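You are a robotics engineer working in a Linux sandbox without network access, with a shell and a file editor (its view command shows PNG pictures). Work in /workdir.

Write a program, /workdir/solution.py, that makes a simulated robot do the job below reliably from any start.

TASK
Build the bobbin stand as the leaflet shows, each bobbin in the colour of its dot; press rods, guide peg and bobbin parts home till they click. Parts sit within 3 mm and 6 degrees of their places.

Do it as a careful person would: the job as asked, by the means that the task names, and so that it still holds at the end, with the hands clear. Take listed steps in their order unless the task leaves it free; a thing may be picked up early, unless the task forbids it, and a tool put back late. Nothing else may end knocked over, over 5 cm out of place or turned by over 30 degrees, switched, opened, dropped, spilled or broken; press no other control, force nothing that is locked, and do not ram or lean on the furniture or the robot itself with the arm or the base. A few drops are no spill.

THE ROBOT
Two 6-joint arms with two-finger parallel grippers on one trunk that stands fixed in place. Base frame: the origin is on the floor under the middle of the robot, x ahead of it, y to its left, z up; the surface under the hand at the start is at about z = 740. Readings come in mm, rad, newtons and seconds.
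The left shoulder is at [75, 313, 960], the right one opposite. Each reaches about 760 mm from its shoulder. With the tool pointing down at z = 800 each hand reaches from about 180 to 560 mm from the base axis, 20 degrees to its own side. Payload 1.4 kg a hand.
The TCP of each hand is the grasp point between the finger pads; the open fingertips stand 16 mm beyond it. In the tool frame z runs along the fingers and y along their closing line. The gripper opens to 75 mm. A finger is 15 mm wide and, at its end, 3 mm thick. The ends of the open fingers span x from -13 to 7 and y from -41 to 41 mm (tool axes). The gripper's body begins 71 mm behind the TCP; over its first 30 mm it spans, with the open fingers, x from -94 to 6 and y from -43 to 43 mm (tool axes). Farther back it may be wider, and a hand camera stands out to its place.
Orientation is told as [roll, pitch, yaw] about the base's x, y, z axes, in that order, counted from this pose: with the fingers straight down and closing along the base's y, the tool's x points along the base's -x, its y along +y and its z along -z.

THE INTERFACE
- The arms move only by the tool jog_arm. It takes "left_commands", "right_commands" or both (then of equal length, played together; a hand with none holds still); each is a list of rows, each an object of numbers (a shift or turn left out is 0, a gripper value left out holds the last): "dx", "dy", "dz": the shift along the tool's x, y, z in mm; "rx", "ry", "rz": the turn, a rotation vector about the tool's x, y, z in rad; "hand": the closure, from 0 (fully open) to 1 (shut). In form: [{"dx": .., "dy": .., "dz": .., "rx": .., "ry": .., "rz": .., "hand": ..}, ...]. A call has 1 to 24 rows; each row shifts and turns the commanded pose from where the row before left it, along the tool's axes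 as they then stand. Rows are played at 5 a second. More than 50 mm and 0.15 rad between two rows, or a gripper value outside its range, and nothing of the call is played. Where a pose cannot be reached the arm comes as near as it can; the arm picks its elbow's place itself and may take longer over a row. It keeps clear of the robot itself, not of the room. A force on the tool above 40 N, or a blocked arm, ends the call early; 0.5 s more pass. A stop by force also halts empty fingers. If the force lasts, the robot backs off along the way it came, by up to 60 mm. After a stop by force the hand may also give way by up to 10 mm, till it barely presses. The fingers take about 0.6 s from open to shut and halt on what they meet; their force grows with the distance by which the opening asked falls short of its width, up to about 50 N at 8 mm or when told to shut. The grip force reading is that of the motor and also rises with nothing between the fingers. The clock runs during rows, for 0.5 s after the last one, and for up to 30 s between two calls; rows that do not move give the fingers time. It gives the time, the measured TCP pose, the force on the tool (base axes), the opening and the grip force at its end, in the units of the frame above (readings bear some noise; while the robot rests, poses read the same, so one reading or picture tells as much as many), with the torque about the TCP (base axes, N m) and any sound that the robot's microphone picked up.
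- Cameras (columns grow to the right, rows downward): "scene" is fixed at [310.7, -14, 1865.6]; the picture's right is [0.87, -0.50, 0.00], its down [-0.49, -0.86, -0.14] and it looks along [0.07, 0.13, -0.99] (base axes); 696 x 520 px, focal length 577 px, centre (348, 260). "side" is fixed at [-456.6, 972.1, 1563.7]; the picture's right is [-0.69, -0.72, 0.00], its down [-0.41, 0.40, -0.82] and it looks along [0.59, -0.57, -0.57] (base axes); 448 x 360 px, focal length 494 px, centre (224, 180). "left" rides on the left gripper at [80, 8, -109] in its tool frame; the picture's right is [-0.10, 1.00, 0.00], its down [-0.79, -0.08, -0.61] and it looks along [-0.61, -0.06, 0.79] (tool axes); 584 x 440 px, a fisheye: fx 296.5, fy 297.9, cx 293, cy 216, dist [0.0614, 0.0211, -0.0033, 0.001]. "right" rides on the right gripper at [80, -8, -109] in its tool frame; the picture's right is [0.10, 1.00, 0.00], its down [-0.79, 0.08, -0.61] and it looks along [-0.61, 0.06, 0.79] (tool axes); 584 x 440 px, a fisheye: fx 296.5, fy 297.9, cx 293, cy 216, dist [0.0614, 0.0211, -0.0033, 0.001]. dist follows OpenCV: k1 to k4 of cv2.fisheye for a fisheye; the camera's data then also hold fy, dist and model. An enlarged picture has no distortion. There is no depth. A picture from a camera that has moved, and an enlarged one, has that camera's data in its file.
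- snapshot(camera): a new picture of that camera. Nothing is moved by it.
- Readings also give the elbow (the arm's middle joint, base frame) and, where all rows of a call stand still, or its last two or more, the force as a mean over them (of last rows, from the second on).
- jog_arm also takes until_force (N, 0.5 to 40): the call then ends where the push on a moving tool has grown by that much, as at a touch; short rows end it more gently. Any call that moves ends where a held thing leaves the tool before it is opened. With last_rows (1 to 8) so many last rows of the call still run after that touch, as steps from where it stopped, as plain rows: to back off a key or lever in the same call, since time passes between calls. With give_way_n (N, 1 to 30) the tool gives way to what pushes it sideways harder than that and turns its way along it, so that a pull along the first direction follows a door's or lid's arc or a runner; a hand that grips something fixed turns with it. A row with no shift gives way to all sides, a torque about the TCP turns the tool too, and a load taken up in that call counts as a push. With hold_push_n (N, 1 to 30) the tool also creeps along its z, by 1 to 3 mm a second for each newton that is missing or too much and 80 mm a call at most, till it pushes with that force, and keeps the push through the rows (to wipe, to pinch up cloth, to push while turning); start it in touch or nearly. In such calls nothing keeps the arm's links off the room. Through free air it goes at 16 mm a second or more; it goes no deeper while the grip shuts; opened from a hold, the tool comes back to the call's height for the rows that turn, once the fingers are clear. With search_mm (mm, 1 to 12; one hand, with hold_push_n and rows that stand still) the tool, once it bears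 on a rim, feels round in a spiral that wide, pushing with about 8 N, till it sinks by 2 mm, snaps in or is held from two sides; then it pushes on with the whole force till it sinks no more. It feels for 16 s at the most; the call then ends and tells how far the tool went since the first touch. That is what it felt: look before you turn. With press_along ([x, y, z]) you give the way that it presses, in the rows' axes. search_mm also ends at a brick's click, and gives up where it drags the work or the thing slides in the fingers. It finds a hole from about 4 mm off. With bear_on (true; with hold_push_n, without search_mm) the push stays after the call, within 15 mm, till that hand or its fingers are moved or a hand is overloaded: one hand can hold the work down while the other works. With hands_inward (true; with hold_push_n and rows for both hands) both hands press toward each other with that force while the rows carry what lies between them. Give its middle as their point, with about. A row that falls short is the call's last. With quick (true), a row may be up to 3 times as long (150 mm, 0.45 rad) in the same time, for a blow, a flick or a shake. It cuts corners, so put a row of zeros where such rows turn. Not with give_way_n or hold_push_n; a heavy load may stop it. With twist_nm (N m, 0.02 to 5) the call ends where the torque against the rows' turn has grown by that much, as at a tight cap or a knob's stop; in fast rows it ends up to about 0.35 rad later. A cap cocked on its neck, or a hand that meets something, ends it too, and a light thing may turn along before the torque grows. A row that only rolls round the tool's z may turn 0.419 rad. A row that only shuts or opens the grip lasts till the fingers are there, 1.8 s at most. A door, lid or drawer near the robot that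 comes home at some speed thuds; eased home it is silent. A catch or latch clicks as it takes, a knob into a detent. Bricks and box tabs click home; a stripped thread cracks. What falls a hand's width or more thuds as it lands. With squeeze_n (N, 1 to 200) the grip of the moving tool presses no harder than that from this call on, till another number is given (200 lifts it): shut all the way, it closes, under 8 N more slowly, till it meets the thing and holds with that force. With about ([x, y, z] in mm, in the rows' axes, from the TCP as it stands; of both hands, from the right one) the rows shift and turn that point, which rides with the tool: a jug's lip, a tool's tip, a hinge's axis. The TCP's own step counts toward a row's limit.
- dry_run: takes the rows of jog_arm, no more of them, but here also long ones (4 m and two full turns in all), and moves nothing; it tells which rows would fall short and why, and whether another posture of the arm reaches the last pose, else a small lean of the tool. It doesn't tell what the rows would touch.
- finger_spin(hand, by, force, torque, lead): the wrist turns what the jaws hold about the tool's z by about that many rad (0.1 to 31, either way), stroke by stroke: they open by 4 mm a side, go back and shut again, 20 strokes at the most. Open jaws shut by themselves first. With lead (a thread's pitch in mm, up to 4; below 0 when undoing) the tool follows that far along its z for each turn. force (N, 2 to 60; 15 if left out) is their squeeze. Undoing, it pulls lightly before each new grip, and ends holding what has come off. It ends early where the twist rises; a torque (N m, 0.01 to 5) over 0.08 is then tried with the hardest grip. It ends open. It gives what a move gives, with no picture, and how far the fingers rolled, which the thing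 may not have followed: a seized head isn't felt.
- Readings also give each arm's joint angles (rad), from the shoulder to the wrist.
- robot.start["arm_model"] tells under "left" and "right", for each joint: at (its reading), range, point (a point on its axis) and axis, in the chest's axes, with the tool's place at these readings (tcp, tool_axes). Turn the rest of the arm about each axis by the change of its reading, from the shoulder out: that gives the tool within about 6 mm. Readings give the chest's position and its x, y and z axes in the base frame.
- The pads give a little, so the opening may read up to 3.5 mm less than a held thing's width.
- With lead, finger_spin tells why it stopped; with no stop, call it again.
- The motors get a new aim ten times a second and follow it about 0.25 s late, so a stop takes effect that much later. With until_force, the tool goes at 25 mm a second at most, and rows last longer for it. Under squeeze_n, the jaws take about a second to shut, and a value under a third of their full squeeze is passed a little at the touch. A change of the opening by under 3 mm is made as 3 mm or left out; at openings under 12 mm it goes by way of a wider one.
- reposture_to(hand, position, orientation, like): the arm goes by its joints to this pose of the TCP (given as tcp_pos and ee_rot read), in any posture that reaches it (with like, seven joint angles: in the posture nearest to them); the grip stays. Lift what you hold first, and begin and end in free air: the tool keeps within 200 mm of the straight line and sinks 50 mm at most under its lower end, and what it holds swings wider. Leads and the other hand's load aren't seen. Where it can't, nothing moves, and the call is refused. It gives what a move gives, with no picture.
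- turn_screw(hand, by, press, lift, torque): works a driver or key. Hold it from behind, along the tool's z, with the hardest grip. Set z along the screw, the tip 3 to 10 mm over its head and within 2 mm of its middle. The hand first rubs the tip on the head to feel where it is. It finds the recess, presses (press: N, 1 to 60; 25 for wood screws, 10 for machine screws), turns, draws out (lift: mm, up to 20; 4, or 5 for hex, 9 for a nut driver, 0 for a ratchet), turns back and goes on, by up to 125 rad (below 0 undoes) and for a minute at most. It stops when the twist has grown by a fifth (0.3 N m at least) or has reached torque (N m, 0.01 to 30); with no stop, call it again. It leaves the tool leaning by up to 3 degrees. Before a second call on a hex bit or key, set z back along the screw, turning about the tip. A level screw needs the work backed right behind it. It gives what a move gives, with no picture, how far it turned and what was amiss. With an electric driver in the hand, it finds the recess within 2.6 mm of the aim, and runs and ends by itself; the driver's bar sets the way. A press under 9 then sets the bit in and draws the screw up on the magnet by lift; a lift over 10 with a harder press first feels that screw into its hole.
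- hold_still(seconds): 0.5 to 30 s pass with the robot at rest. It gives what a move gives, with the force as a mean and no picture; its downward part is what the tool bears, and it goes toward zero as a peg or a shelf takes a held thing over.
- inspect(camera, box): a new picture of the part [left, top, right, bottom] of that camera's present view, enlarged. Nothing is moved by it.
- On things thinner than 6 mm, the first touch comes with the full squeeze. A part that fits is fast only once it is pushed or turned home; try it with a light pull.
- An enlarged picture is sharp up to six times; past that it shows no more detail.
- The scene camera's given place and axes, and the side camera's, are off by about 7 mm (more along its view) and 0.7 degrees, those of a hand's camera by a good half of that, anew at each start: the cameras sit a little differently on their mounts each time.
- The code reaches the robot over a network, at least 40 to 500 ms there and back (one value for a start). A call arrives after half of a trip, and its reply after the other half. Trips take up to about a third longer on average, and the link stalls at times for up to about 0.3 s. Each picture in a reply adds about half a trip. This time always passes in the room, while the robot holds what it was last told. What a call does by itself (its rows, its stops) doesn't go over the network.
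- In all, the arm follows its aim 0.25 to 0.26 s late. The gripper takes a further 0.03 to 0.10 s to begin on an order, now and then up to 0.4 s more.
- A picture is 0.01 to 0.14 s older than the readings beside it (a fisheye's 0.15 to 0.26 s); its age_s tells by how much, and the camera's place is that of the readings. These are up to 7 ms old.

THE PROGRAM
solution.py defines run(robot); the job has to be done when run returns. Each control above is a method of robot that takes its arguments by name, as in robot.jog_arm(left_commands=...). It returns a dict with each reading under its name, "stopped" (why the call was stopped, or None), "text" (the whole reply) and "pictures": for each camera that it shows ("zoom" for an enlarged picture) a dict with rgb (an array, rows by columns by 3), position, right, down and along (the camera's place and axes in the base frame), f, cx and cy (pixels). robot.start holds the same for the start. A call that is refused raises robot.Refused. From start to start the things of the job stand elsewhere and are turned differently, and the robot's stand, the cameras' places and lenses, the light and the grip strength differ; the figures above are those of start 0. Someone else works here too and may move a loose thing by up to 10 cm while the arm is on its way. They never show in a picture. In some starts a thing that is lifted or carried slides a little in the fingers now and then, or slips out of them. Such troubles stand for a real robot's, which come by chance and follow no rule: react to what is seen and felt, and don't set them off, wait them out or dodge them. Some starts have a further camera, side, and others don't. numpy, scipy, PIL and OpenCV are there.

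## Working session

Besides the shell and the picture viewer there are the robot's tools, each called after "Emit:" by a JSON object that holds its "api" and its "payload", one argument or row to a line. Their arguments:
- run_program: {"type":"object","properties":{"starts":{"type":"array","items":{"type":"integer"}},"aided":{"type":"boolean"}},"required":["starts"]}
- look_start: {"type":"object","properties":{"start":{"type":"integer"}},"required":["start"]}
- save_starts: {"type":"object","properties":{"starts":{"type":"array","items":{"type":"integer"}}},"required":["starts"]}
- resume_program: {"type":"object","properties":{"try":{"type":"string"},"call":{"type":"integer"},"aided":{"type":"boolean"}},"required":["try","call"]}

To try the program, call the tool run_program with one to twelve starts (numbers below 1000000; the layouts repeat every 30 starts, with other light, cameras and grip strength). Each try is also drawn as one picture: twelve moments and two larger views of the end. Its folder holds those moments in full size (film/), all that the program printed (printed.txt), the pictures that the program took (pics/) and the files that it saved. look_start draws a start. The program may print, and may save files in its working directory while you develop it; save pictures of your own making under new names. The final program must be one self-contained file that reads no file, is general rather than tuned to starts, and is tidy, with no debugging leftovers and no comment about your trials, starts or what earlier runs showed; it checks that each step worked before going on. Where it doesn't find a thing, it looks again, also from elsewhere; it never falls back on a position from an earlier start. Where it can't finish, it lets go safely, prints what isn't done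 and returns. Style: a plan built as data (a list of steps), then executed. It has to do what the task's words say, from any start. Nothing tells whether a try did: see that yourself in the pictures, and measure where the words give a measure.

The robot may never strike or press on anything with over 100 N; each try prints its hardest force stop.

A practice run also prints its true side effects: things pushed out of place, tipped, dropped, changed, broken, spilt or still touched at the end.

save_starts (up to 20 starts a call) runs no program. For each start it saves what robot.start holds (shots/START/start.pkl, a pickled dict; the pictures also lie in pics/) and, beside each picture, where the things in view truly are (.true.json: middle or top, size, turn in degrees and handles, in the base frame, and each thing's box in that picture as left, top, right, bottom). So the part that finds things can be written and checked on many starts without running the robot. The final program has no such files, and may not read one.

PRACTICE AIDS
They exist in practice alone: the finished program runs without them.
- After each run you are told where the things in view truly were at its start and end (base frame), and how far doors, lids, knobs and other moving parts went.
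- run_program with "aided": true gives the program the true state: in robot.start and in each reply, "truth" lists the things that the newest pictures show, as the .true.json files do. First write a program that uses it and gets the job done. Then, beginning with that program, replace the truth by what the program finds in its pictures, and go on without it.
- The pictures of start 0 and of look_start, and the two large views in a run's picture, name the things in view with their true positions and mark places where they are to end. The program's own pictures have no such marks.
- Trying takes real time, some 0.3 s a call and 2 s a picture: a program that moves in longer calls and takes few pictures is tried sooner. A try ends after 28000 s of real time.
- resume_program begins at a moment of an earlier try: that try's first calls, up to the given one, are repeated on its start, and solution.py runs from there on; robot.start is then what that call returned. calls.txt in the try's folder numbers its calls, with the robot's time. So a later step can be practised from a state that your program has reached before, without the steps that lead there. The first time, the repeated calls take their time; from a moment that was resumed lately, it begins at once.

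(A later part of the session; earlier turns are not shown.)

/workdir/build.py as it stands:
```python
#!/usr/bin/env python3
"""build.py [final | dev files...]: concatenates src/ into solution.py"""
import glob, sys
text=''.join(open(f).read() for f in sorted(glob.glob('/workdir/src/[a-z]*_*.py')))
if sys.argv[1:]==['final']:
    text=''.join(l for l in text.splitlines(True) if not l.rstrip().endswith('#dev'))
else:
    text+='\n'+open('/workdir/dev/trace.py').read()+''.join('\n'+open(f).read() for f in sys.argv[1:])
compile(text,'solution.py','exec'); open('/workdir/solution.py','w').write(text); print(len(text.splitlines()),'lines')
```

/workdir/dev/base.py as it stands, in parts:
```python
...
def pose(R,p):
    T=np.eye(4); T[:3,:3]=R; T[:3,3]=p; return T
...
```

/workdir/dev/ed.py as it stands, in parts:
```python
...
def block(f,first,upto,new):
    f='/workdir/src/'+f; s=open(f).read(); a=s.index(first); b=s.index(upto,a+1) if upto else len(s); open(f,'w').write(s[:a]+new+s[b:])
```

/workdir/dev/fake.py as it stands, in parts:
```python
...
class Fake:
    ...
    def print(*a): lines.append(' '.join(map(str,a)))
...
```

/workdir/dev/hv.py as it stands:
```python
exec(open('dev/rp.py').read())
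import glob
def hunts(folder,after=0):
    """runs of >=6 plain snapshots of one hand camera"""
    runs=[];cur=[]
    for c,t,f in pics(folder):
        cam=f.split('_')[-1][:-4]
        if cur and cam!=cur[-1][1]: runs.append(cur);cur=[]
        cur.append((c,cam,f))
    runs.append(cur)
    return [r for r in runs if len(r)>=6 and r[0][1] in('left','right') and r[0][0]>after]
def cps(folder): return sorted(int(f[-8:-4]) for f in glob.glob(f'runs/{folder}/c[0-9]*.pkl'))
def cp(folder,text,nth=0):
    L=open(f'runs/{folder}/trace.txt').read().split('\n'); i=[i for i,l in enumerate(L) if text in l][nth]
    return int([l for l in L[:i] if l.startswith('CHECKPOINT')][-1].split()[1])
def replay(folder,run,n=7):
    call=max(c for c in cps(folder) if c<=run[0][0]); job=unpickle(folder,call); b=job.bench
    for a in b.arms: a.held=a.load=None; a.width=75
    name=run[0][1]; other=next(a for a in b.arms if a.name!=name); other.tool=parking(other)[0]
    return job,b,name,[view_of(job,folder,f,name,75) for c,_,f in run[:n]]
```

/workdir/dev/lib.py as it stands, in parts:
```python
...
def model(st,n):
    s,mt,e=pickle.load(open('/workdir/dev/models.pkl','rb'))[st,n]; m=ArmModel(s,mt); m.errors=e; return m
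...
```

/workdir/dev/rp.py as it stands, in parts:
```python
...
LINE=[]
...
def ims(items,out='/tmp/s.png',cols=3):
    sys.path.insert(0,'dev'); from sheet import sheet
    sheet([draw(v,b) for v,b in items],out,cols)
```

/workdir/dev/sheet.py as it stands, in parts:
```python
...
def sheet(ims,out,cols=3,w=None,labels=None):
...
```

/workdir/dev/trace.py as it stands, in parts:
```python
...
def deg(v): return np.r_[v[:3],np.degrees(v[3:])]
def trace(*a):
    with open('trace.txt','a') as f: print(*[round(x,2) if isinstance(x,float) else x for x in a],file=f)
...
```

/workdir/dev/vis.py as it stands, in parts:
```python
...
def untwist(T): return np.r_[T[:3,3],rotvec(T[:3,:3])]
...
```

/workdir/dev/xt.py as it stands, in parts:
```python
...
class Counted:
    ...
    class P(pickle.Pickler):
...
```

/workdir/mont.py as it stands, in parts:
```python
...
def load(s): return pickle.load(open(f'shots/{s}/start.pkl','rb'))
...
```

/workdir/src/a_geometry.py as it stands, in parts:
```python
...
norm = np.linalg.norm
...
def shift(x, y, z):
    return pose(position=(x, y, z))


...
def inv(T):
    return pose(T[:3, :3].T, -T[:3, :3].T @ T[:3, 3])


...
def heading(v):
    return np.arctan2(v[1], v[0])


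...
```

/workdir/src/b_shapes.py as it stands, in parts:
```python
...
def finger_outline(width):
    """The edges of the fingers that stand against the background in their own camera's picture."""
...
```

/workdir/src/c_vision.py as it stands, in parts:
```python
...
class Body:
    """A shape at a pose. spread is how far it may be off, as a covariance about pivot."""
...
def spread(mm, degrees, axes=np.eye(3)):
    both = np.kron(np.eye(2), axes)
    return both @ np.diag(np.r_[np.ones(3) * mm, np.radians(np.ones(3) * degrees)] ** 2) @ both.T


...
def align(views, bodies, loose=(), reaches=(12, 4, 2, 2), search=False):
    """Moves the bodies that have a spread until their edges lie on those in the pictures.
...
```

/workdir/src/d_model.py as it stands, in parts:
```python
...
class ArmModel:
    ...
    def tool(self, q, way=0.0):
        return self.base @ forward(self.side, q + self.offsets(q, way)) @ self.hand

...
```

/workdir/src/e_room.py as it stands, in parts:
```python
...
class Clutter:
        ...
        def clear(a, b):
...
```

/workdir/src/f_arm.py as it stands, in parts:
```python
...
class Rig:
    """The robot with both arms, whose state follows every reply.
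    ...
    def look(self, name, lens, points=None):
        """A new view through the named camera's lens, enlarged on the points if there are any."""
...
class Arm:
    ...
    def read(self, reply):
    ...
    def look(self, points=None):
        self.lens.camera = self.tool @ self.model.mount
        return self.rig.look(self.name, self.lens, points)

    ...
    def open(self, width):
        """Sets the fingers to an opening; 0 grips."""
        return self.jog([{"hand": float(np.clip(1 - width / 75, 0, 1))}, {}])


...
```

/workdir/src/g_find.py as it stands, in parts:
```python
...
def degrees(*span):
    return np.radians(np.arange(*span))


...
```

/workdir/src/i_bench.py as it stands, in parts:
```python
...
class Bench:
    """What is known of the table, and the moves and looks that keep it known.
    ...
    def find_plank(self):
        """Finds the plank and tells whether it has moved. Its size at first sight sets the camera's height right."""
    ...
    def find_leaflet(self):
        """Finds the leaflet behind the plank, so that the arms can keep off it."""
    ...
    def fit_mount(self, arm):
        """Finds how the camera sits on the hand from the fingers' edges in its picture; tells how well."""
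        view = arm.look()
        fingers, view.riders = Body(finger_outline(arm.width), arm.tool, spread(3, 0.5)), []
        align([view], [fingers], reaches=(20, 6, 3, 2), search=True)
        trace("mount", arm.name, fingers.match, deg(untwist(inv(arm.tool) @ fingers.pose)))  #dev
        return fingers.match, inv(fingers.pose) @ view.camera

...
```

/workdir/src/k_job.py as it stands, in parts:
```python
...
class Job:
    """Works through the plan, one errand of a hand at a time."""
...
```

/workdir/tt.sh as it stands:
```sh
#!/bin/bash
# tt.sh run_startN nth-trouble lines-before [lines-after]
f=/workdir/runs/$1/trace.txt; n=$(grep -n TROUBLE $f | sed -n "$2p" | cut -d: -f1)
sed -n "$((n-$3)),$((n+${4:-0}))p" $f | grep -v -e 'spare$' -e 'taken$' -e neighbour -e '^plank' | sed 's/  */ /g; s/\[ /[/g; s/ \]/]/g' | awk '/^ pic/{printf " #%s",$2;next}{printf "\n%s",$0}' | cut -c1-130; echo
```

```bash
cd /workdir && python - <<'EOF'
import glob,re
for f in sorted(glob.glob('runs/04[0-9]_start*/trace.txt')):
    L=open(f).read().split('\n'); out=[]
    for s in ('left','right'):
        m=[l for l in L if l.startswith('mount '+s)]
        if m:
            v=[float(l.split()[2]) for l in m]
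            if max(v)<0.92: out.append(f"{s} max {max(v)} first {m[0][m[0].index('['):]}")
    if out: print(f[5:-10],out)
EOF
sed -n 60,172p src/c_vision.py
```

```text
040_start35 ['left max 0.56 first [ 0.69  0.64 -0.23  0.09 -0.06 -0.04]']
048_start169 ['right max 0.66 first [-2.23  0.13 -3.41  0.04  0.03 -0.04]']
049_start169 ['right max 0.62 first [-2.21  0.09 -3.49  0.05 -0.01 -0.09]']
049_start182 ['right max 0.61 first [-4.78 -1.01 -4.    0.21  0.18  0.05]']
049_start186 ['left max 0.54 first [-3.93  0.79 -1.94 -0.04 -0.2   0.04]']
049_start188 ['left max 0.65 first [-3.06 -0.12 -1.42  0.12  0.18 -0.01]']


def spread(mm, degrees, axes=np.eye(3)):
    both = np.kron(np.eye(2), axes)
    return both @ np.diag(np.r_[np.ones(3) * mm, np.radians(np.ones(3) * degrees)] ** 2) @ both.T


FIXED = spread(0, 0)


def visible_edges(view, body, others):
    """The body's edge points in sight: places, pixels, normals, and normal pixels per mm."""
    eye = view.camera[:3, 3]
    local_eye = apply(inv(body.pose), eye)
    step = np.clip(7 * norm(local_eye - body.pivot) / view.focal[0], 1.2, 6)
    points, tangents = body.shape.edges(local_eye, step)
    keep = ~body.shape.hides(local_eye, points, -0.15)
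    points, tangents = apply(body.pose, points[keep]), tangents[keep] @ body.pose[:3, :3].T
    keep = view.shows(view.project(points)) & (norm(np.cross(tangents, unit(points - eye)), axis=1) > 0.15)
    for other in (*view.hands, *others):
        if other is not body and keep.any():
            keep[keep] = ~other.hides(eye, points[keep], 0.3)
    points, tangents = points[keep], tangents[keep]
    pixels = view.project(points)
    slopes = np.stack([view.project(points + 0.01 * e) - pixels for e in np.eye(3)], -1) / 0.01
    normals = unit(np.einsum("nij,nj->ni", slopes, tangents))[:, ::-1] * [1, -1]
    return points, pixels, normals, np.einsum("ni,nij->nj", normals, slopes)


def edge_peaks(strength):
    """Sub-pixel places of the peaks in each row of strength, and their weights (0 elsewhere)."""
    a, b, c = strength[:, :-2], strength[:, 1:-1], strength[:, 2:]
    places = (np.arange(b.shape[1]) - (b.shape[1] - 1) / 2) / 2
    places = places + 0.25 * np.clip((a - c) / np.minimum(a - 2 * b + c, -1e-6), -1, 1)
    nearby = cv2.dilate(b, np.ones((1, 17)))
    return places, ((b >= a) & (b > c)) * b ** 2 / (b ** 2 + 7.0 ** 2) * np.sqrt(b / (nearby + 1e-6))


def best_guess(slopes, weights, mean, covariance, rng):
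    """A random search, narrowing step by step, for the shift that lays most points on edges."""
    prior, middle, rows = np.linalg.inv(covariance), (weights.shape[1] - 1) / 2, np.arange(len(slopes))
    centres, scatter = mean[None], covariance
    for _ in range(7):
        width = np.clip(0.5 * np.sqrt(np.median(np.einsum("ni,ij,nj->n", slopes, scatter, slopes))), 1, 12)
        kernel = np.exp(-0.5 * (np.arange(-int(2 * width), int(2 * width) + 1) / width) ** 2)
        padded = np.pad(weights, ((0, 0), (len(kernel) // 2,) * 2))
        score = np.max([k * padded[:, i:i + weights.shape[1]] for i, k in enumerate(kernel)], 0)
        tries = rng.multivariate_normal(0 * mean, scatter, 1200) + centres[rng.integers(len(centres), size=1200)]
        index = np.clip(np.rint(2 * tries @ slopes.T + middle).astype(int), 0, weights.shape[1] - 1)
        merit = score[rows, index].sum(1) - 0.7 * np.einsum("ni,ij,nj->n", tries - mean, prior, tries - mean)
        centres = tries[np.argsort(-merit)[:40]]
        scatter = 0.15 * np.cov(centres.T) + 0.15 * scatter
    return centres[0]


def align(views, bodies, loose=(), reaches=(12, 4, 2, 2), search=False):
    """Moves the bodies that have a spread until their edges lie on those in the pictures.

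    Bodies without a spread only hide things, and FIXED ones serve as landmarks. loose lists
    (views, spread) of cameras that may move too. Sets each body's match (the share of its edges
    that were found) and its covariance.
    """
    shown = sorted((b for b in bodies if b.spread is not None), key=lambda b: b.spread is FIXED)
    free = [b for b in shown if b.spread is not FIXED]
    spreads = [b.spread for b in free] + [s for _, s in loose]
    n = 6 * len(spreads)
    covariance, total = np.zeros((n, n)), np.zeros(n)
    for i, s in enumerate(spreads):
        covariance[6 * i:6 * i + 6, 6 * i:6 * i + 6] = s
    prior = np.linalg.inv(covariance)
    for stage, reach in enumerate(reaches):
        pivots = [apply(b.pose, b.pivot) for b in free] + [group[0].camera[:3, 3] for group, _ in loose]
        slopes, strength, owner = [], [], []
        for view, (i, body) in itertools.product(views, enumerate(shown)):
            points, pixels, normals, gain = visible_edges(view, body, bodies)
            if len(points):
                block = np.zeros((len(points), n))
                movers = [(i, 1)] * (i < len(free))
                movers += [(len(free) + k, -1) for k, (group, _) in enumerate(loose) if view in group]
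                for k, sign in movers:
                    block[:, 6 * k:6 * k + 6] = sign * np.c_[gain, np.cross(points - pivots[k], gain)]
                slopes.append(block)
                strength.append(view.contrast(pixels, normals, reach))
                owner += [i] * len(points)
        if len(owner) < 12:
            for body in shown:
                body.match = body.seen = 0.0
            return
        slopes, owner = np.vstack(slopes), np.array(owner)
        places, weights = edge_peaks(np.vstack(strength))
        x, rows, widths = np.zeros(n), np.arange(len(owner)), np.geomspace(reach / 1.5, max(reach / 8, 0.4), 6)
        if search and stage == 0:
            thin = slice(None, None, len(owner) // 400 + 1)
            x = best_guess(slopes[thin], weights[thin], -total, covariance, np.random.default_rng(0))
            widths = (2, 1.5, 1)
        for width in widths:
            like = weights / (1 + ((places - (slopes @ x)[:, None]) / width) ** 2) ** 2
            pick = like.argmax(1)
            w = 0.3 * like[rows, pick] / width ** 2
            information = slopes.T @ (slopes * w[:, None]) + prior
            x = np.linalg.solve(information, slopes.T @ (w * places[rows, pick]) - prior @ total)
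        total += x
        moves = [shift(*p) @ twist(v) @ shift(*-p) for p, v in zip(pivots, x.reshape(-1, 6))]
        for body, move in zip(free, moves):
            body.pose = move @ body.pose
        for (group, _), move in zip(loose, moves[len(free):]):
            for view in group:
                view.camera = move @ view.camera
    hit = (np.abs(places[rows, pick] - slopes @ x) < 1.0) & (weights[rows, pick] > 0.3)
    for i, body in enumerate(shown):
        body.seen = (owner == i).sum()
        body.match = hit[owner == i].sum() / max(body.seen, 1)
        body.covariance = np.linalg.inv(information)[6 * i:6 * i + 6, 6 * i:6 * i + 6]
```

Emit:
{"api": "save_starts", "payload": {
  "starts": [186,188,182,185,169]
}}

```text
shots/186: start.pkl, pics/000_scene.true.json, pics/000_right.true.json, pics/000_left.true.json, pics/000_side.true.json
shots/188: start.pkl, pics/000_scene.true.json, pics/000_right.true.json, pics/000_left.true.json, pics/000_side.true.json
shots/182: start.pkl, pics/000_scene.true.json, pics/000_right.true.json, pics/000_left.true.json, pics/000_side.true.json
shots/185: start.pkl, pics/000_scene.true.json, pics/000_right.true.json, pics/000_left.true.json, pics/000_side.true.json
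shots/169: start.pkl, pics/000_scene.true.json, pics/000_right.true.json, pics/000_left.true.json, pics/000_side.true.json
```

```bash
cd /workdir && cat > dev/t95.py <<'EOF'
exec(open('dev/hv.py').read())
import pickle,time
np.set_printoptions(precision=2,suppress=True,linewidth=200)
class R:
    def __init__(s,n): s.start=pickle.load(open(f'shots/{n}/start.pkl','rb'))
    def snapshot(s,camera): return s.start
items=[]
for n,name in [(186,'left'),(188,'left'),(182,'right'),(169,'right'),(185,'left'),(0,'left')]:
    rig=Rig(R(n)); arm=next(a for a in rig.arms if a.name==name)
    view=arm.look(); view.riders=[]
    def tryfit(at,mm,dg,reaches):
        f=Body(finger_outline(arm.width),at,spread(mm,dg)); align([view],[f],reaches=reaches,search=True); return f
    f=tryfit(arm.tool,3,0.5,(20,6,3,2)); print(n,name,'old',round(f.match,2),f.seen,deg(untwist(inv(arm.tool)@f.pose)))
    items.append((view,[f]))
    t=time.time(); fs=[tryfit(arm.tool@shift(*d),3,0.5,(20,6,3,2)) for d in itertools.product((-6,0,6),repeat=3)]
    fs.sort(key=lambda f:-f.match); print('   ',np.array([f.match for f in fs]),round(time.time()-t,1))
    for f in fs[:3]: print('    ',round(f.match,2),deg(untwist(inv(arm.tool)@f.pose)))
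    f=tryfit(arm.tool,5,0.5,(40,6,3,2)); print('   wide',round(f.match,2),deg(untwist(inv(arm.tool)@f.pose)))
ims(items)
EOF
python dev/t95.py; cat src/d_model.py | sed -n 1,80p
```

```text
186 left old 0.41 74 [-3.59  0.92 -2.15 -0.02 -0.12 -0.01]
    [0.7  0.67 0.51 0.51 0.5  0.5  0.49 0.49 0.47 0.47 0.46 0.46 0.42 0.41 0.41 0.41 0.41 0.4  0.36 0.33 0.31 0.31 0.3  0.3  0.26 0.26 0.24] 0.3
     0.7 [-11.63  -3.17   9.29  -0.65   0.01   0.34]
     0.67 [-11.17  -4.85   8.46   0.41   0.09  -0.12]
     0.51 [-3.09 -7.29 -4.02  0.3  -0.15 -0.02]
   wide 0.98 [-12.99  -4.13  12.21  -0.12  -0.23   0.15]
188 left old 0.65 68 [-2.74  0.04 -1.45  0.15  0.19 -0.12]
    [0.99 0.99 0.99 0.99 0.99 0.99 0.65 0.65 0.65 0.63 0.62 0.62 0.6  0.59 0.58 0.57 0.57 0.56 0.53 0.52 0.44 0.44 0.43 0.43 0.41 0.4  0.38] 0.3
     0.99 [  2.38   3.11 -10.16   0.04  -0.05  -0.03]
     0.99 [  2.41   3.07 -10.18   0.01  -0.02  -0.1 ]
     0.99 [  2.41   3.11 -10.2    0.03  -0.03  -0.04]
   wide 0.99 [  2.42   3.09 -10.21   0.02  -0.03  -0.07]
182 right old 0.51 72 [-4.36 -0.78 -4.67  0.17  0.15  0.08]
    [0.98 0.98 0.59 0.58 0.51 0.51 0.51 0.5  0.5  0.49 0.49 0.47 0.47 0.43 0.36 0.34 0.32 0.31 0.31 0.31 0.3  0.29 0.28 0.28 0.28 0.28 0.26] 0.3
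     0.98 [-13.49  -4.55   9.37   0.14   0.29  -0.15]
     0.98 [-13.49  -4.5    9.4    0.15   0.3   -0.08]
     0.59 [-7.36 -1.9  -0.33  0.1   0.04  0.04]
   wide 0.98 [-13.51  -4.52   9.44   0.15   0.29  -0.11]
169 right old 0.54 68 [-3.07 -0.23 -2.13  0.03  0.02 -0.07]
    [0.99 0.97 0.97 0.97 0.97 0.96 0.56 0.54 0.54 0.54 0.54 0.53 0.53 0.52 0.51 0.5  0.5  0.49 0.43 0.41 0.36 0.35 0.32 0.32 0.24 0.24 0.21] 0.3
     0.99 [  2.78   1.95 -11.68  -0.08  -0.33   0.02]
     0.97 [  2.71   1.91 -11.54  -0.09  -0.35  -0.04]
     0.97 [  2.72   1.94 -11.56  -0.08  -0.35   0.01]
   wide 0.99 [  2.76   1.95 -11.68  -0.08  -0.35   0.02]
185 left old 0.61 70 [ 3.62 -1.75 -2.06  0.26 -0.25 -0.12]
    [1.   0.99 0.99 0.99 0.99 0.99 0.99 0.97 0.68 0.61 0.61 0.6  0.57 0.56 0.52 0.52 0.52 0.51 0.51 0.5  0.48 0.48 0.46 0.46 0.41 0.36 0.34] 0.3
     1.0 [ 5.59 -0.23 -7.25 -0.54  0.04  0.37]
     0.99 [ 5.64 -0.3  -7.52 -0.57 -0.01  0.26]
     0.99 [ 5.63 -0.26 -7.52 -0.54 -0.02  0.33]
   wide 0.99 [ 5.64 -0.26 -7.5  -0.55 -0.01  0.32]
0 left old 1.0 70 [-0.89  2.97 -4.63 -0.1  -0.12 -0.09]
    [1.   1.   1.   1.   1.   1.   1.   1.   1.   1.   1.   1.   1.   1.   1.   0.62 0.62 0.59 0.58 0.53 0.49 0.46 0.44 0.44 0.4  0.4  0.24] 0.3
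     1.0 [-0.85  2.95 -4.76 -0.11 -0.13 -0.12]
     1.0 [-0.86  2.99 -4.78 -0.09 -0.15 -0.06]
     1.0 [-0.93  2.98 -4.54 -0.09 -0.14 -0.08]
   wide 1.0 [-0.86  2.99 -4.73 -0.09 -0.13 -0.06]


# --------------------------------------------------------------- calibration

class ArmModel:
    """Where a tool truly is for given joint readings, learned from looks at the plank.

    The unknowns are the errors of the arm's base and of the hand, the joints' zero errors,
    their sag under the links' weight, and the play of the first joint.
    """

    SCALE = np.r_[[15] * 3, [0.015] * 3, [3] * 3, [0.01] * 3, [0.025] * 6,
                  [0.0005, 0.001, 0.003, 0.006, 0.002], 0.001]
    USUAL = np.r_[8, 0, 0, 0, -0.012, 0, [0] * 9, 0.03, 0, 0, [0.0005, 0.0007, 0.007, 0.012, 0], -0.0015]
    TYPICAL = np.array([0, 0.5, 1.7, 0.5, 1.57, 0])

    def __init__(self, side, mount):
        self.side, self.mount, self.looks = side, mount, []
        self.adopt(np.zeros(len(self.SCALE)))

    def adopt(self, errors):
        self.errors, self.values = errors, self.USUAL + errors * self.SCALE
        self.base = shift(*column(self.side)) @ twist(self.values[:6]) @ shift(*-column(self.side))
        self.hand, self.sag = twist(self.values[6:12]), np.r_[0, self.values[18:23]]
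        self.usual = self.offsets(self.TYPICAL)

    def offsets(self, q, way=0.0):
        return self.values[12:18] + self.sag * weight_torques(self.side, q) + np.r_[self.values[23] * way, np.zeros(5)]

    def tool(self, q, way=0.0):
        return self.base @ forward(self.side, q + self.offsets(q, way)) @ self.hand

    def links(self, q):
        """Points along the axis of the upper arm, and along those of the forearm, the wrist and its motor."""
        points, axes, _ = chain(self.side, q + self.usual)
        shoulder, elbow, fore, wrist, motor = apply(self.base, np.r_[points, [points[3] + 66 * self.side * axes[4]]])
        lower = np.r_[np.linspace(elbow, fore, 9), np.linspace(fore, wrist, 3)[1:], np.linspace(fore, motor, 4)[1:]]
        return np.linspace(shoulder, elbow, 9), lower

    def rough(self, T):
        """The joint readings for a true pose or a stack of them, with the usual sag."""
        return joints(self.side, inv(self.base) @ T @ inv(self.hand)) - self.usual

    def readings(self, T, way=0.0):
        """The joint readings at which the tool truly has the pose T."""
        q = self.rough(T)
        true = q + self.usual
        for _ in range(3):
            q = true - self.offsets(q, way)
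        return q

    def strained(self, q, point, force):
        """The posture to aim at for a point of the tool to exert a force (N) in the posture q."""
        return q + push_torques(self.side, q, point, force) * (1 / STIFFNESS + self.sag)

    def give(self, q, point, force):
        """How far (mm) the aim has to lie beyond the tool to press down with a force; too far, and the robot stops."""
        return norm((forward(self.side, self.strained(q, point, -force * UP)) - forward(self.side, q))[:3, 3])

    def learn(self, q, way, camera, plank):
        """Adds a look in which the plank, seen from the pose camera, was aligned as the body plank."""
        back = np.kron(np.eye(2), plank.pose[:3, :3].T)
        noise = back @ (plank.covariance + spread(0.4, 0.1)) @ back.T
        self.looks.append((q, way, inv(camera) @ plank.pose, np.linalg.cholesky(np.linalg.inv(noise)).T))

    def misfits(self, plank, errors):
        self.adopt(errors)
        return np.array([weight @ untwist(inv(plank) @ self.tool(q, way) @ self.mount @ seen)
                         for q, way, seen, weight in self.looks])

    def solve(self, plank):
        errors = self.errors
        for _ in range(3):
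            misfit = self.misfits(plank, errors)
            trust = np.repeat(1 / np.sqrt(1 + (misfit ** 2).sum(1) / 25), 6)
            slopes = np.array([(self.misfits(plank, errors + 1e-4 * e) - misfit).ravel() * trust / 1e-4
                               for e in np.eye(len(errors))])
            information = slopes @ slopes.T + np.eye(len(errors))
            errors = errors - np.linalg.solve(information, slopes @ (misfit.ravel() * trust) + errors)
        return norm(self.misfits(plank, errors), axis=1)
```

```bash
cd /workdir && cat > /tmp/e5.py <<'EOF'
exec(open('dev/ed.py').read())
block('i_bench.py','''    def fit_mount(self''','''        trace("mount"''','''    def fit_mount(self, arm):
        """Finds how the camera sits on the hand from the fingers' edges in its picture; tells how well."""
        view, outline = arm.look(), finger_outline(arm.width)
        view.riders = []
        probes = [Body(outline, shift(*farther * view.camera[:3, 2]) @ arm.tool, spread(5, 0.5))
                  for farther in (0, -9, 9, -18, 18, -27, 27)]
        for probe in probes:
            align([view], [probe], reaches=(40, 6, 3, 2), search=True)
        fingers = max(probes, key=evidence)
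        align([view], [fingers], reaches=(3, 2))
''')
EOF
python /tmp/e5.py && ./build.py dev/xt.py && grep -n "def evidence" -A4 src/*.py; sed -n 1,58p src/c_vision.py
```

```text
2593 lines
src/g_find.py:151:def evidence(body, doubt=0.3):
src/g_find.py-152-    """How many more of its edge points an aligned body has found than it might by chance."""
src/g_find.py-153-    return body.seen * (body.match - doubt)
src/g_find.py-154-
src/g_find.py-155-


# -------------------------------------------------------------------- vision

class View:
    """A picture with its lens, the pose of its camera, and the hands that may hide things in it."""

    def __init__(self, picture, camera=None, hands=(), mat=None):
        self.rgb = picture["rgb"].astype(np.float32)
        self.light = (self.rgb / 255) ** 2.2
        self.size = np.array(self.rgb.shape[1::-1])
        told = pose(orthogonal(np.array([picture[k] for k in ("right", "down", "along")]).T), picture["position"])
        self.camera = told if camera is None else camera
        self.fisheye = picture.get("dist")
        self.focal = np.array([picture["f"], picture.get("fy", picture["f"])])
        self.centre = np.array([picture["cx"], picture["cy"]]) - (0.5 if self.fisheye is None else 0.7)
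        self.riders, self.mat = [(hand.shape, inv(self.camera) @ hand.pose) for hand in hands], mat

    @property
    def hands(self):
        return [Body(shape, self.camera @ at) for shape, at in self.riders]

    def project(self, points, camera=None):
        X = apply(inv(self.camera if camera is None else camera), points)
        if self.fisheye is None:
            return self.centre + self.focal * X[..., :2] / np.maximum(X[..., 2:], 1e-3)
        r = np.maximum(norm(X[..., :2], axis=-1, keepdims=True), 1e-9)
        off = np.arctan2(r, X[..., 2:])
        return self.centre + self.focal * X[..., :2] * off * np.polyval([*self.fisheye[::-1], 1], off ** 2) / r

    def shows(self, pixels, border=3):
        return ((pixels > border) & (pixels < self.size - 1 - border)).all(-1)

    def sample(self, image, pixels):
        grid = np.asarray(pixels, np.float32).reshape(-1, 2)
        rows = np.resize(grid, (len(grid) // 1024 + 1, 1024, 2))
        values = cv2.remap(image, rows, None, cv2.INTER_LINEAR, borderMode=cv2.BORDER_REPLICATE)
        return values.reshape((-1,) + image.shape[2:])[:len(grid)].reshape(pixels.shape[:-1] + image.shape[2:])

    def contrast(self, pixels, normals, reach):
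        """The strength of edges along each normal, in half pixels from -reach to reach."""
        along = np.arange(-reach - 0.75, reach + 1, 0.5)
        line = pixels[:, None] + along[:, None] * normals[:, None]
        tangents = (normals[:, ::-1] * [1, -1])[:, None]
        light = sum(self.sample(self.light, line + k * tangents) for k in (-2, -1, 0, 1, 2)) / 5
        level = cv2.blur(light.max(-1), (12, 1))[:, 1:-2]
        return norm(light[:, 3:] - light[:, :-3], axis=-1) * 77 / (level + 0.01) ** 0.545


class Body:
    """A shape at a pose. spread is how far it may be off, as a covariance about pivot."""

    def __init__(self, shape, at, spread=None, pivot=(0, 0, 0)):
        self.shape, self.pose, self.spread, self.pivot = shape, at, spread, np.asarray(pivot, float)
        self.match = self.seen = 0.0

    def hides(self, eye, points, grow):
        back = inv(self.pose)
```

Emit:
{"api": "save_starts", "payload": {
  "starts": [210,211,212,213,214,215,216,217,218,219,220,221,222,223,224,225,226,227,228,229]
}}

```text
shots/210: start.pkl, pics/000_scene.true.json, pics/000_right.true.json, pics/000_left.true.json, pics/000_side.true.json
shots/211: start.pkl, pics/000_scene.true.json, pics/000_right.true.json, pics/000_left.true.json, pics/000_side.true.json
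shots/212: start.pkl, pics/000_scene.true.json, pics/000_right.true.json, pics/000_left.true.json, pics/000_side.true.json
shots/213: start.pkl, pics/000_scene.true.json, pics/000_right.true.json, pics/000_left.true.json, pics/000_side.true.json
shots/214: start.pkl, pics/000_scene.true.json, pics/000_right.true.json, pics/000_left.true.json, pics/000_side.true.json
shots/215: start.pkl, pics/000_scene.true.json, pics/000_right.true.json, pics/000_left.true.json, pics/000_side.true.json
shots/216: start.pkl, pics/000_scene.true.json, pics/000_right.true.json, pics/000_left.true.json, pics/000_side.true.json
shots/217: start.pkl, pics/000_scene.true.json, pics/000_right.true.json, pics/000_left.true.json, pics/000_side.true.json
shots/218: start.pkl, pics/000_scene.true.json, pics/000_right.true.json, pics/000_left.true.json, pics/000_side.true.json
shots/219: start.pkl, pics/000_scene.true.json, pics/000_right.true.json, pics/000_left.true.json, pics/000_side.true.json
shots/220: start.pkl, pics/000_scene.true.json, pics/000_right.true.json, pics/000_left.true.json, pics/000_side.true.json
shots/221: start.pkl, pics/000_scene.true.json, pics/000_right.true.json, pics/000_left.true.json, pics/000_side.true.json
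shots/222: start.pkl, pics/000_scene.true.json, pics/000_right.true.json, pics/000_left.true.json, pics/000_side.true.json
shots/223: start.pkl, pics/000_scene.true.json, pics/000_right.true.json, pics/000_left.true.json, pics/000_side.true.json
shots/224: start.pkl, pics/000_scene.true.json, pics/000_right.true.json, pics/000_left.true.json, pics/000_side.true.json
shots/225: start.pkl, pics/000_scene.true.json, pics/000_right.true.json, pics/000_left.true.json, pics/000_side.true.json
shots/226: start.pkl, pics/000_scene.true.json, pics/000_right.true.json, pics/000_left.true.json, pics/000_side.true.json
shots/227: start.pkl, pics/000_scene.true.json, pics/000_right.true.json, pics/000_left.true.json, pics/000_side.true.json
shots/228: start.pkl, pics/000_scene.true.json, pics/000_right.true.json, pics/000_left.true.json, pics/000_side.true.json
shots/229: start.pkl, pics/000_scene.true.json, pics/000_right.true.json, pics/000_left.true.json, pics/000_side.true.json
```

Emit:
{"api": "save_starts", "payload": {
  "starts": [240,241,242,243,244,245,246,247,248,249,250,251,252,253,254,255,256,257,258,35]
}}

```text
shots/240: start.pkl, pics/000_scene.true.json, pics/000_right.true.json, pics/000_left.true.json, pics/000_side.true.json
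shots/241: start.pkl, pics/000_scene.true.json, pics/000_right.true.json, pics/000_left.true.json, pics/000_side.true.json
shots/242: start.pkl, pics/000_scene.true.json, pics/000_right.true.json, pics/000_left.true.json, pics/000_side.true.json
shots/243: start.pkl, pics/000_scene.true.json, pics/000_right.true.json, pics/000_left.true.json, pics/000_side.true.json
shots/244: start.pkl, pics/000_scene.true.json, pics/000_right.true.json, pics/000_left.true.json, pics/000_side.true.json
shots/245: start.pkl, pics/000_scene.true.json, pics/000_right.true.json, pics/000_left.true.json, pics/000_side.true.json
shots/246: start.pkl, pics/000_scene.true.json, pics/000_right.true.json, pics/000_left.true.json, pics/000_side.true.json
shots/247: start.pkl, pics/000_scene.true.json, pics/000_right.true.json, pics/000_left.true.json, pics/000_side.true.json
shots/248: start.pkl, pics/000_scene.true.json, pics/000_right.true.json, pics/000_left.true.json, pics/000_side.true.json
shots/249: start.pkl, pics/000_scene.true.json, pics/000_right.true.json, pics/000_left.true.json, pics/000_side.true.json
shots/250: start.pkl, pics/000_scene.true.json, pics/000_right.true.json, pics/000_left.true.json, pics/000_side.true.json
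shots/251: start.pkl, pics/000_scene.true.json, pics/000_right.true.json, pics/000_left.true.json, pics/000_side.true.json
shots/252: start.pkl, pics/000_scene.true.json, pics/000_right.true.json, pics/000_left.true.json, pics/000_side.true.json
shots/253: start.pkl, pics/000_scene.true.json, pics/000_right.true.json, pics/000_left.true.json, pics/000_side.true.json
shots/254: start.pkl, pics/000_scene.true.json, pics/000_right.true.json, pics/000_left.true.json, pics/000_side.true.json
shots/255: start.pkl, pics/000_scene.true.json, pics/000_right.true.json, pics/000_left.true.json, pics/000_side.true.json
shots/256: start.pkl, pics/000_scene.true.json, pics/000_right.true.json, pics/000_left.true.json, pics/000_side.true.json
shots/257: start.pkl, pics/000_scene.true.json, pics/000_right.true.json, pics/000_left.true.json, pics/000_side.true.json
shots/258: start.pkl, pics/000_scene.true.json, pics/000_right.true.json, pics/000_left.true.json, pics/000_side.true.json
shots/35: start.pkl, pics/000_scene.true.json, pics/000_right.true.json, pics/000_left.true.json, pics/000_side.true.json
```

Emit:
{"api": "save_starts", "payload": {
  "starts": [270,271,272,273,274,275,276,277,278,279,280,281,282,283,284,285,286,287,288,289]
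}}

```text
shots/270: start.pkl, pics/000_scene.true.json, pics/000_right.true.json, pics/000_left.true.json, pics/000_side.true.json
shots/271: start.pkl, pics/000_scene.true.json, pics/000_right.true.json, pics/000_left.true.json, pics/000_side.true.json
shots/272: start.pkl, pics/000_scene.true.json, pics/000_right.true.json, pics/000_left.true.json, pics/000_side.true.json
shots/273: start.pkl, pics/000_scene.true.json, pics/000_right.true.json, pics/000_left.true.json, pics/000_side.true.json
shots/274: start.pkl, pics/000_scene.true.json, pics/000_right.true.json, pics/000_left.true.json, pics/000_side.true.json
shots/275: start.pkl, pics/000_scene.true.json, pics/000_right.true.json, pics/000_left.true.json, pics/000_side.true.json
shots/276: start.pkl, pics/000_scene.true.json, pics/000_right.true.json, pics/000_left.true.json, pics/000_side.true.json
shots/277: start.pkl, pics/000_scene.true.json, pics/000_right.true.json, pics/000_left.true.json, pics/000_side.true.json
shots/278: start.pkl, pics/000_scene.true.json, pics/000_right.true.json, pics/000_left.true.json, pics/000_side.true.json
shots/279: start.pkl, pics/000_scene.true.json, pics/000_right.true.json, pics/000_left.true.json, pics/000_side.true.json
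shots/280: start.pkl, pics/000_scene.true.json, pics/000_right.true.json, pics/000_left.true.json, pics/000_side.true.json
shots/281: start.pkl, pics/000_scene.true.json, pics/000_right.true.json, pics/000_left.true.json, pics/000_side.true.json
shots/282: start.pkl, pics/000_scene.true.json, pics/000_right.true.json, pics/000_left.true.json, pics/000_side.true.json
shots/283: start.pkl, pics/000_scene.true.json, pics/000_right.true.json, pics/000_left.true.json, pics/000_side.true.json
shots/284: start.pkl, pics/000_scene.true.json, pics/000_right.true.json, pics/000_left.true.json, pics/000_side.true.json
shots/285: start.pkl, pics/000_scene.true.json, pics/000_right.true.json, pics/000_left.true.json, pics/000_side.true.json
shots/286: start.pkl, pics/000_scene.true.json, pics/000_right.true.json, pics/000_left.true.json, pics/000_side.true.json
shots/287: start.pkl, pics/000_scene.true.json, pics/000_right.true.json, pics/000_left.true.json, pics/000_side.true.json
shots/288: start.pkl, pics/000_scene.true.json, pics/000_right.true.json, pics/000_left.true.json, pics/000_side.true.json
shots/289: start.pkl, pics/000_scene.true.json, pics/000_right.true.json, pics/000_left.true.json, pics/000_side.true.json
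```

```bash
cd /workdir && cat > dev/t96.py <<'EOF'
exec(open('dev/hv.py').read())
import pickle,time,os
np.set_printoptions(precision=1,suppress=True,linewidth=200)
class R:
    def __init__(s,n): s.start=pickle.load(open(f'shots/{n}/start.pkl','rb'))
    def snapshot(s,camera): return s.start
Bench.park=lambda *a: None
ns=sorted(int(n) for n in os.listdir('shots'))[int(sys.argv[1])::2]
M=[];P=[]
for n in ns:
    job=Job(R(n)); b=job.bench
    for a in b.arms:
        m,T=b.fit_mount(a); d=untwist(inv(a.model.mount)@T); M.append([m,*deg(d)])
        if m<0.9 or abs(d[2])>14: print(n,a.name,round(m,2),deg(d))
    z=b.scene.camera[2,3]; LINE.clear()
    try:
        b.find_plank(); b.find_leaflet()
        tr=json.load(open(f'shots/{n}/pics/000_scene.true.json')); tr=tr if isinstance(tr,list) else tr.get('things',tr)
        t=next(t for t in tr if 'plank' in t['name']); mid=t.get('middle'); turn=next(v for k,v in t.items() if 'turn' in k)
        e=[*(b.plank.pose[:2,3]-mid[:2]),(np.degrees(heading(b.plank.pose[:3,0]))-turn+180)%360-180,b.scene.camera[2,3]-z]; P.append(e)
        sp=[l for l in LINE if 'spotted' in l[0]][-1]
        if abs(e[2])>4 or norm(e[:2])>45 or sp[2]<0.75: print(n,'plank',np.array(e),np.round(sp[1:],2).tolist())
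    except Trouble as t: print(n,t,[np.round(l[1:],2).tolist() for l in LINE if 'spotted' in l[0]])
M=np.array(M);P=np.array(P); print(len(ns),'mount min',M[:,0].min(),'std',M.std(0)[1:],'plank std',P.std(0),'max',np.abs(P).max(0))
EOF
(timeout 560 python dev/t96.py 0 > /tmp/a.txt 2>&1 & timeout 560 python dev/t96.py 1 > /tmp/b.txt 2>&1; wait); cat /tmp/a.txt /tmp/b.txt | cut -c1-200
```

```text
Traceback (most recent call last):
  File "/workdir/dev/t96.py", line 19, in <module>
    t=next(t for t in tr if 'plank' in t['name']); mid=t.get('middle'); turn=next(v for k,v in t.items() if 'turn' in k)
                                                                             ~~~~^^^^^^^^^^^^^^^^^^^^^^^^^^^^^^^^^^^^^^^
StopIteration
Traceback (most recent call last):
  File "/workdir/dev/t96.py", line 19, in <module>
    t=next(t for t in tr if 'plank' in t['name']); mid=t.get('middle'); turn=next(v for k,v in t.items() if 'turn' in k)
                                                                             ~~~~^^^^^^^^^^^^^^^^^^^^^^^^^^^^^^^^^^^^^^^
StopIteration
```

```bash
cd /workdir && head -c 400 shots/0/pics/000_scene.true.json
```

```text
{"time_s": 0.0, "things": [{"name": "bobbin stand plank", "centre": [374.0, 146.0, 755.0], "size": [270.0, 120.0, 30.0], "yaw": -52.0, "tilt": 0, "foot_top_z": [740.0, 770.0], "box": [262, 205, 414, 311]}, {"name": "orange bobbin whorl", "centre": [218.0, 581.0, 760.0], "size": [60.0, 60.0, 28.0], "yaw": -97.0, "tilt": 0, "foot_top_z": [746.0, 774.0], "box": [150, 101, 177, 129]}, {"name": "teal b
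```

```bash
cd /workdir && sed -i "s/mid=t.get('middle'); turn=next(v for k,v in t.items() if 'turn' in k)/mid=t['centre']; turn=t['yaw']/" dev/t96.py && (timeout 560 python dev/t96.py 0 > /tmp/a.txt 2>&1 & timeout 560 python dev/t96.py 1 > /tmp/b.txt 2>&1; wait); cat /tmp/a.txt /tmp/b.txt | cut -c1-200
```

```text
182 right 1.0 [  5.9  -5.5 -15.7  -0.5  -0.    0.2]
186 left 1.0 [  2.7  -1.6 -18.7   0.5   0.   -0.3]
216 left 0.88 [ 3.9  5.2 -3.6  0.6  0.1  0. ]
222 the plank is not to be seen [[0.53, 0.59, 226.0]]
248 right 0.86 [-1.6  3.2  3.3 -0.2  0.  -0.1]
283 the plank is not to be seen [[0.37, 0.45, 226.0]]
43 mount min 0.8611111111111112 std [2.9 2.4 5.1 0.2 0.1 0.2] plank std [ 7.8 10.4  0.5  6. ] max [26.9 34.6  1.5 16. ]
13 the plank is not to be seen [[0.4, 0.5, 226.0]]
223 the plank is not to be seen [[0.36, 0.51, 226.0]]
249 right 0.89 [-0.  -6.2  5.6  0.2  0.  -0.1]
278 the plank is not to be seen [[0.33, 0.6, 102.0]]
286 the plank is not to be seen [[0.42, 0.72, 226.0]]
42 mount min 0.8918918918918919 std [2.6 2.2 4.8 0.2 0.2 0.3] plank std [11.3 10.6  0.5  8.6] max [23.9 25.4  1.3 21. ]
```

```bash
cd /workdir && python - <<'EOF'
import cv2,sys
sys.path.insert(0,'dev'); from sheet import sheet
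sheet([cv2.imread(f'shots/{n}/pics/000_scene.png') for n in (222,278,286)],'/tmp/s.png',3)
EOF
grep -n "===\|TROUBLE\|^!!" runs/049_start159/trace.txt | sed -n 14,22p | cut -c1-170; ./tt.sh 049_start159 1 14 6 | cut -c1-150; ./tt.sh 049_start185 1 22 0 | cut -c1-150
```

```text
610:!! 751.9 snap stopped in row 7 (right hand): the arm was blocked; the commanded pose is now the measured one
611:TROUBLE a move was stopped: stopped in row 7 (right hand): the arm was blocked; the commanded pose is now the measured one
622:=== teal core right -3.1 0 0 rest 765.8
643:=== teal core left -0.74 -20 70 seat 799.1
693:!! 857.8 snap None
707:=== orange core right -1.07 -28 62 seat 875.8
757:!! 954.4 snap None
764:=== purple end left -1.15 34 35 seat 962.9
821:!! 1053.4 snap None

settle [2.24 0.23 -1.83 0.06 -0. 0.23] 2.91
settle [2.19 -0.38 -1.32 0.1 0.27 -0.01] 2.75
settle [-0.08 -1.22 -1.13 0.29 0.17 -0.07] 1.83
settle [-2.1 1.14 -0.22 -0.2 -0.25 -0.26] 2.45
settle [-1.37 1.25 0.04 -0.23 -0.15 -0.21] 1.88
settle [-0.65 0.92 -0.15 -0.11 0.11 0.11] 1.21
 dip 6.0 7.61 [0.6 -0.2 0.5]
 dip 2.0 4.19 [-0.4 0.1 0.]
 bear 4 0.0 [0.69 0.61 1.7] [-0.39 -0.45 4.27] False
 bear 8 0.0 [1.22 0.41 2.12] [0.13 -0.4 8.3] False
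 bear 12 0.0 [0.47 -0.01 1.4] [0.11 -0.16 11.93] False
 bear 16 0.0 [-0.69 -0.35 0.21] [0.07 -0.86 16.2] False
 bear 20 0.0 [-0.69 -1.2 0.19] [0.79 -0.58 19.78] False
!! 751.9 snap stopped in row 7 (right hand): the arm was blocked; the commanded pose is now the measured one
TROUBLE a move was stopped: stopped in row 7 (right hand): the arm was blocked; the commanded pose is now the measured one
 followed [2. 6. 1. -0. 4. -5.]
 plank moved by 1.91
 followed [-2. -0. 1. -5. -1. -6.]
round 0.89 62 [-0.37 2.16 -0.44]


 plank moved by 3.14
 followed [-0. -4. 11. -2. 3. 5.]
 followed [5. 13. -1. 3. 5. 6.]
round 0.75 85 [-1.72 1.61 -1.38]
sharpen teal core 0.7 0.7 297 [-0.39 1.23 1.23 -0.94 -0.09 0.01] #72
orient teal core [11.65 2.72]
=== teal core left -0.45 45 45 seat 943.2
 followed [-20. -3. -3. 5. -22. -7.]
 followed [-2. -3. 7. -6. -1. -6.]
round 0.89 89 [3.51 -0.53 -0.34]
sharpen teal core 0.8 0.45 617 [0.21 0.07 0.2 -0.06 -1.11 0.] #73
settle [-1.52 3.9 0.63 -0.24 0.13 0.06] 4.23
settle [-0.33 -0.79 -0.17 -0.13 -0.01 -0.01] 0.87
sharpen teal core 0.7 0.44 888 [-0.35 -0.04 -0.81 -0.01 -0.07 0.] #74
settle [-1.04 -0.76 -0.03 -0.12 -0.1 -0.02] 1.29
settle [-2.03 -1.26 0.25 -0.09 -0.11 0.06] 2.41
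settle [0.16 -1.85 -0.03 0.01 -0.05 0.07] 1.85
settle [-0.05 -1.07 -0.57 0.01 -0.05 0.07] 1.22
settle [-4.17 0.67 -2.23 -0.07 -0.18 -0.01] 4.77
TROUBLE something is in the way of the left hand
```

View /tmp/s.png

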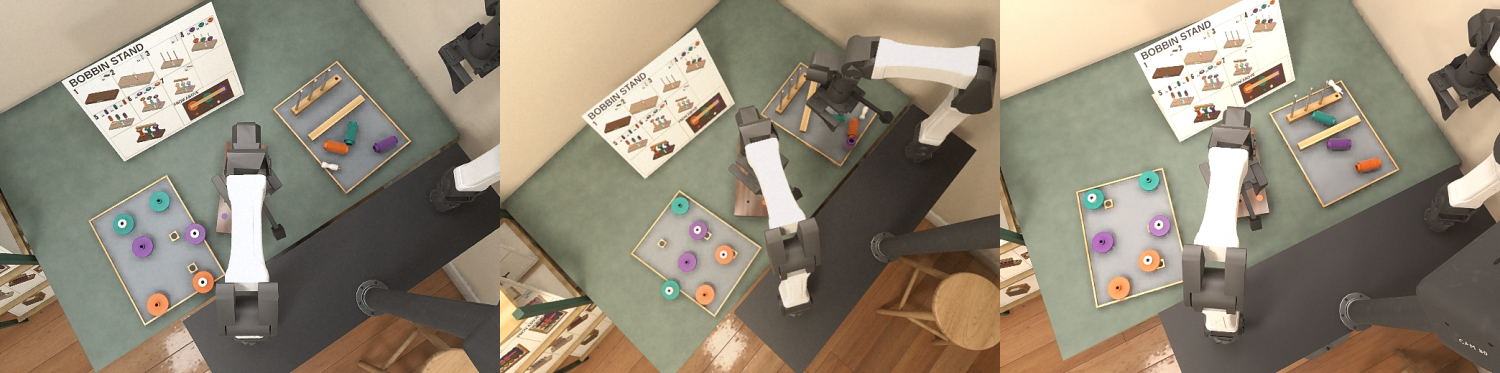

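```bash
cd /workdir && ./tt.sh 049_start169 2 10 8 | cut -c1-220; echo ----; ./tt.sh 049_start198 1 16 30 | cut -c1-150; echo ---; ./tt.sh 049_start185 2 12 0 | cut -c1-150
```

```text
 #8
settle [-0.19 -0.93 -0.47 0.03 -0.07 0.19] 1.06
sharpen guide peg 0.79 0.82 384 [0.37 -0.04 0.69 -0.03 -0.12 0.01] #9
settle [-0.62 0.22 -0.55 0.04 -0.32 0.16] 0.86
settle [-0.84 0.47 -0.33 -0.08 -0.31 0.16] 1.01
settle [1.33 -0.29 -0.67 0.07 0.23 -0.08] 1.51
settle [0.62 -1.18 -0.24 0.03 0.37 -0.12] 1.36
settle [-0.87 -0.96 0.06 0.09 -0.17 0.16] 1.3
grip 0.0 [-0.76 0.26 1.06]
TROUBLE the grip on the guide peg is 0 mm wide
 plank moved by 0.02
 followed [-3. -4. 8. -7. -5. -1.]
 followed [1. 6. -5. 5. 2. -0.]
 followed [0. -3. 1. -0. -6. -2.]
 followed [-1. 0. 1. -2. 3. 2.]
 followed [0. -0. -3. 3. 1. -3.]
 followed [1. 0. 5. -2. 1. -0.]

----

 bear 5 2 [-0.61 0.78 8.62] [0.29 -0.29 4.12] False
 bear 8 2.5 [-0.16 0.61 9.14] [0.11 0.13 5.92] False
 bear 2.0 0.0 [-0.46 -1.44 8.28] [0.42 0.34 0.03] False
measure 0.74 410 0.89 211 [0.2 -0. -0.3 0. -0. 0.1] [0. -2.2 -1. 0.3 -0.1 0.1] #80
 in hand [0.04 0.04 0.04 -0.07 0.15 0.03]
 offset [[1.34 -1.2 16.32]] [-0.41 -0.21]
settle [-0.55 1.32 0.92 -0. 0.07 0.13] 1.73
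 dip 6.0 10.39 [-0.5 -0.4 0.4]
 bear 1.5 2 [-0.62 -2.56 8.63] [0.23 -0.09 0.53] False
 bear 5 2 [-1.17 -0.52 5.95] [1.26 2.25 0.67] False
 bear 8 2.5 [0.54 -0.94 2.99] [1.9 3.92 1.86] False
 bear 2.0 0.0 [-0.19 -1.22 3.05] [0.67 1.42 -0.59] False
 bear 4 0.0 [1.5 0.34 2.31] [0.04 0.33 3.89] False
 bear 8 0.0 [0.06 1.5 2.44] [-0.42 0.47 7.98] False
 bear 12 0.0 [-0.64 1.11 2.14] [0.04 1.09 10.82] False
TROUBLE there is no room to press the teal core
 followed [0. -5. 1. -8. -1. 1.]
 plank moved by 2.36
=== teal core left -0.49 25 25 seat 1137.8
 followed [5. 2. -15. 12. 3. 1.]
 followed [-5. -3. 6. 0. -11. -6.]
round 0.84 93 [-0.8 -1.23 -0.35]
sharpen teal core 0.75 0.75 351 [-0.82 0.14 0.98 0.01 -0.26 0.02] #81
settle [-1.66 -0.42 -0.01 -0.05 -0.09 -0.21] 1.71
sharpen teal core 0.76 0.77 699 [0.19 0.86 -0.29 0. -0.04 0.01] #82
settle [-3.63 -0.86 -0.91 -0.02 -0.55 -0.11] 3.84
settle [1.21 -0.33 -0.16 -0. 0.26 -0.17] 1.27
settle [1.95 -0.11 0.1 -0.05 0.69 -0.17] 1.95
settle [-1.19 -0. -0.57 -0.19 -0.23 0.05] 1.32
settle [0.44 0.3 0.23 -0.13 -0.14 -0.04] 0.58
grip 31.7 [-0.09 0.39 0.34]
feel 0.7 295 [-0.4 0. -0.13 0.2 0.17 -0.09] #83
CHECKPOINT 682 cpu 219
 bear 4 0.0 [0.16 -2.51 1.97] [-0.61 0.59 3.99] False
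 bear 8 0.0 [0.07 -2.62 1.8] [0.19 0.34 8.59] False
 bear 12 0.0 [-0.22 -2.68 1.96] [0.25 -0.21 12.43] False
 bear 16 0.0 [-1.21 -2.08 1.45] [0. 0.37 16.19] False
!! 1173.8 snap None
 bear 20 0.0 [-1.47 -1.48 -0.01] [0.6 1.13 19.94] True
 bear 12 0.0 [-0.37 -2.28 0.49] [0.59 -0.07 9.7] True
 bear 4 0.0 [-0.56 -2.12 1.05] [-0.16 0.36 3.13] True
 bear 2.0 0.0 [0.04 -1.2 1.07] [-0.7 0.29 0.34] True

---
 #78
settle [0.09 0.75 -0.32 0.09 0.32 -0.24] 0.82
sharpen teal core 0.62 0.45 853 [-1.44 0.57 -0.19 0.04 2.67 -0.] #79
settle [2.22 0.91 -0.2 0.09 0.16 -0.4] 2.4
settle [0.26 1.66 -2.68 -0.23 -0.02 -0.18] 3.16
settle [-4.28 0.76 -1.89 0.04 -0.01 0.06] 4.74
settle [0.24 -0.38 0.27 0.12 0.1 -0.] 0.52
settle [-0.42 -5.21 4.03 0.43 0.14 0.44] 6.59
settle [2.65 -0.19 0.17 0.11 -0. -0.04] 2.66
settle [-1.32 1.36 -1.27 -0.11 -0.26 0.1] 2.29
settle [-3.55 2.74 -1.88 -0.3 -0.58 0.26] 4.87
TROUBLE something is in the way of the left hand
```

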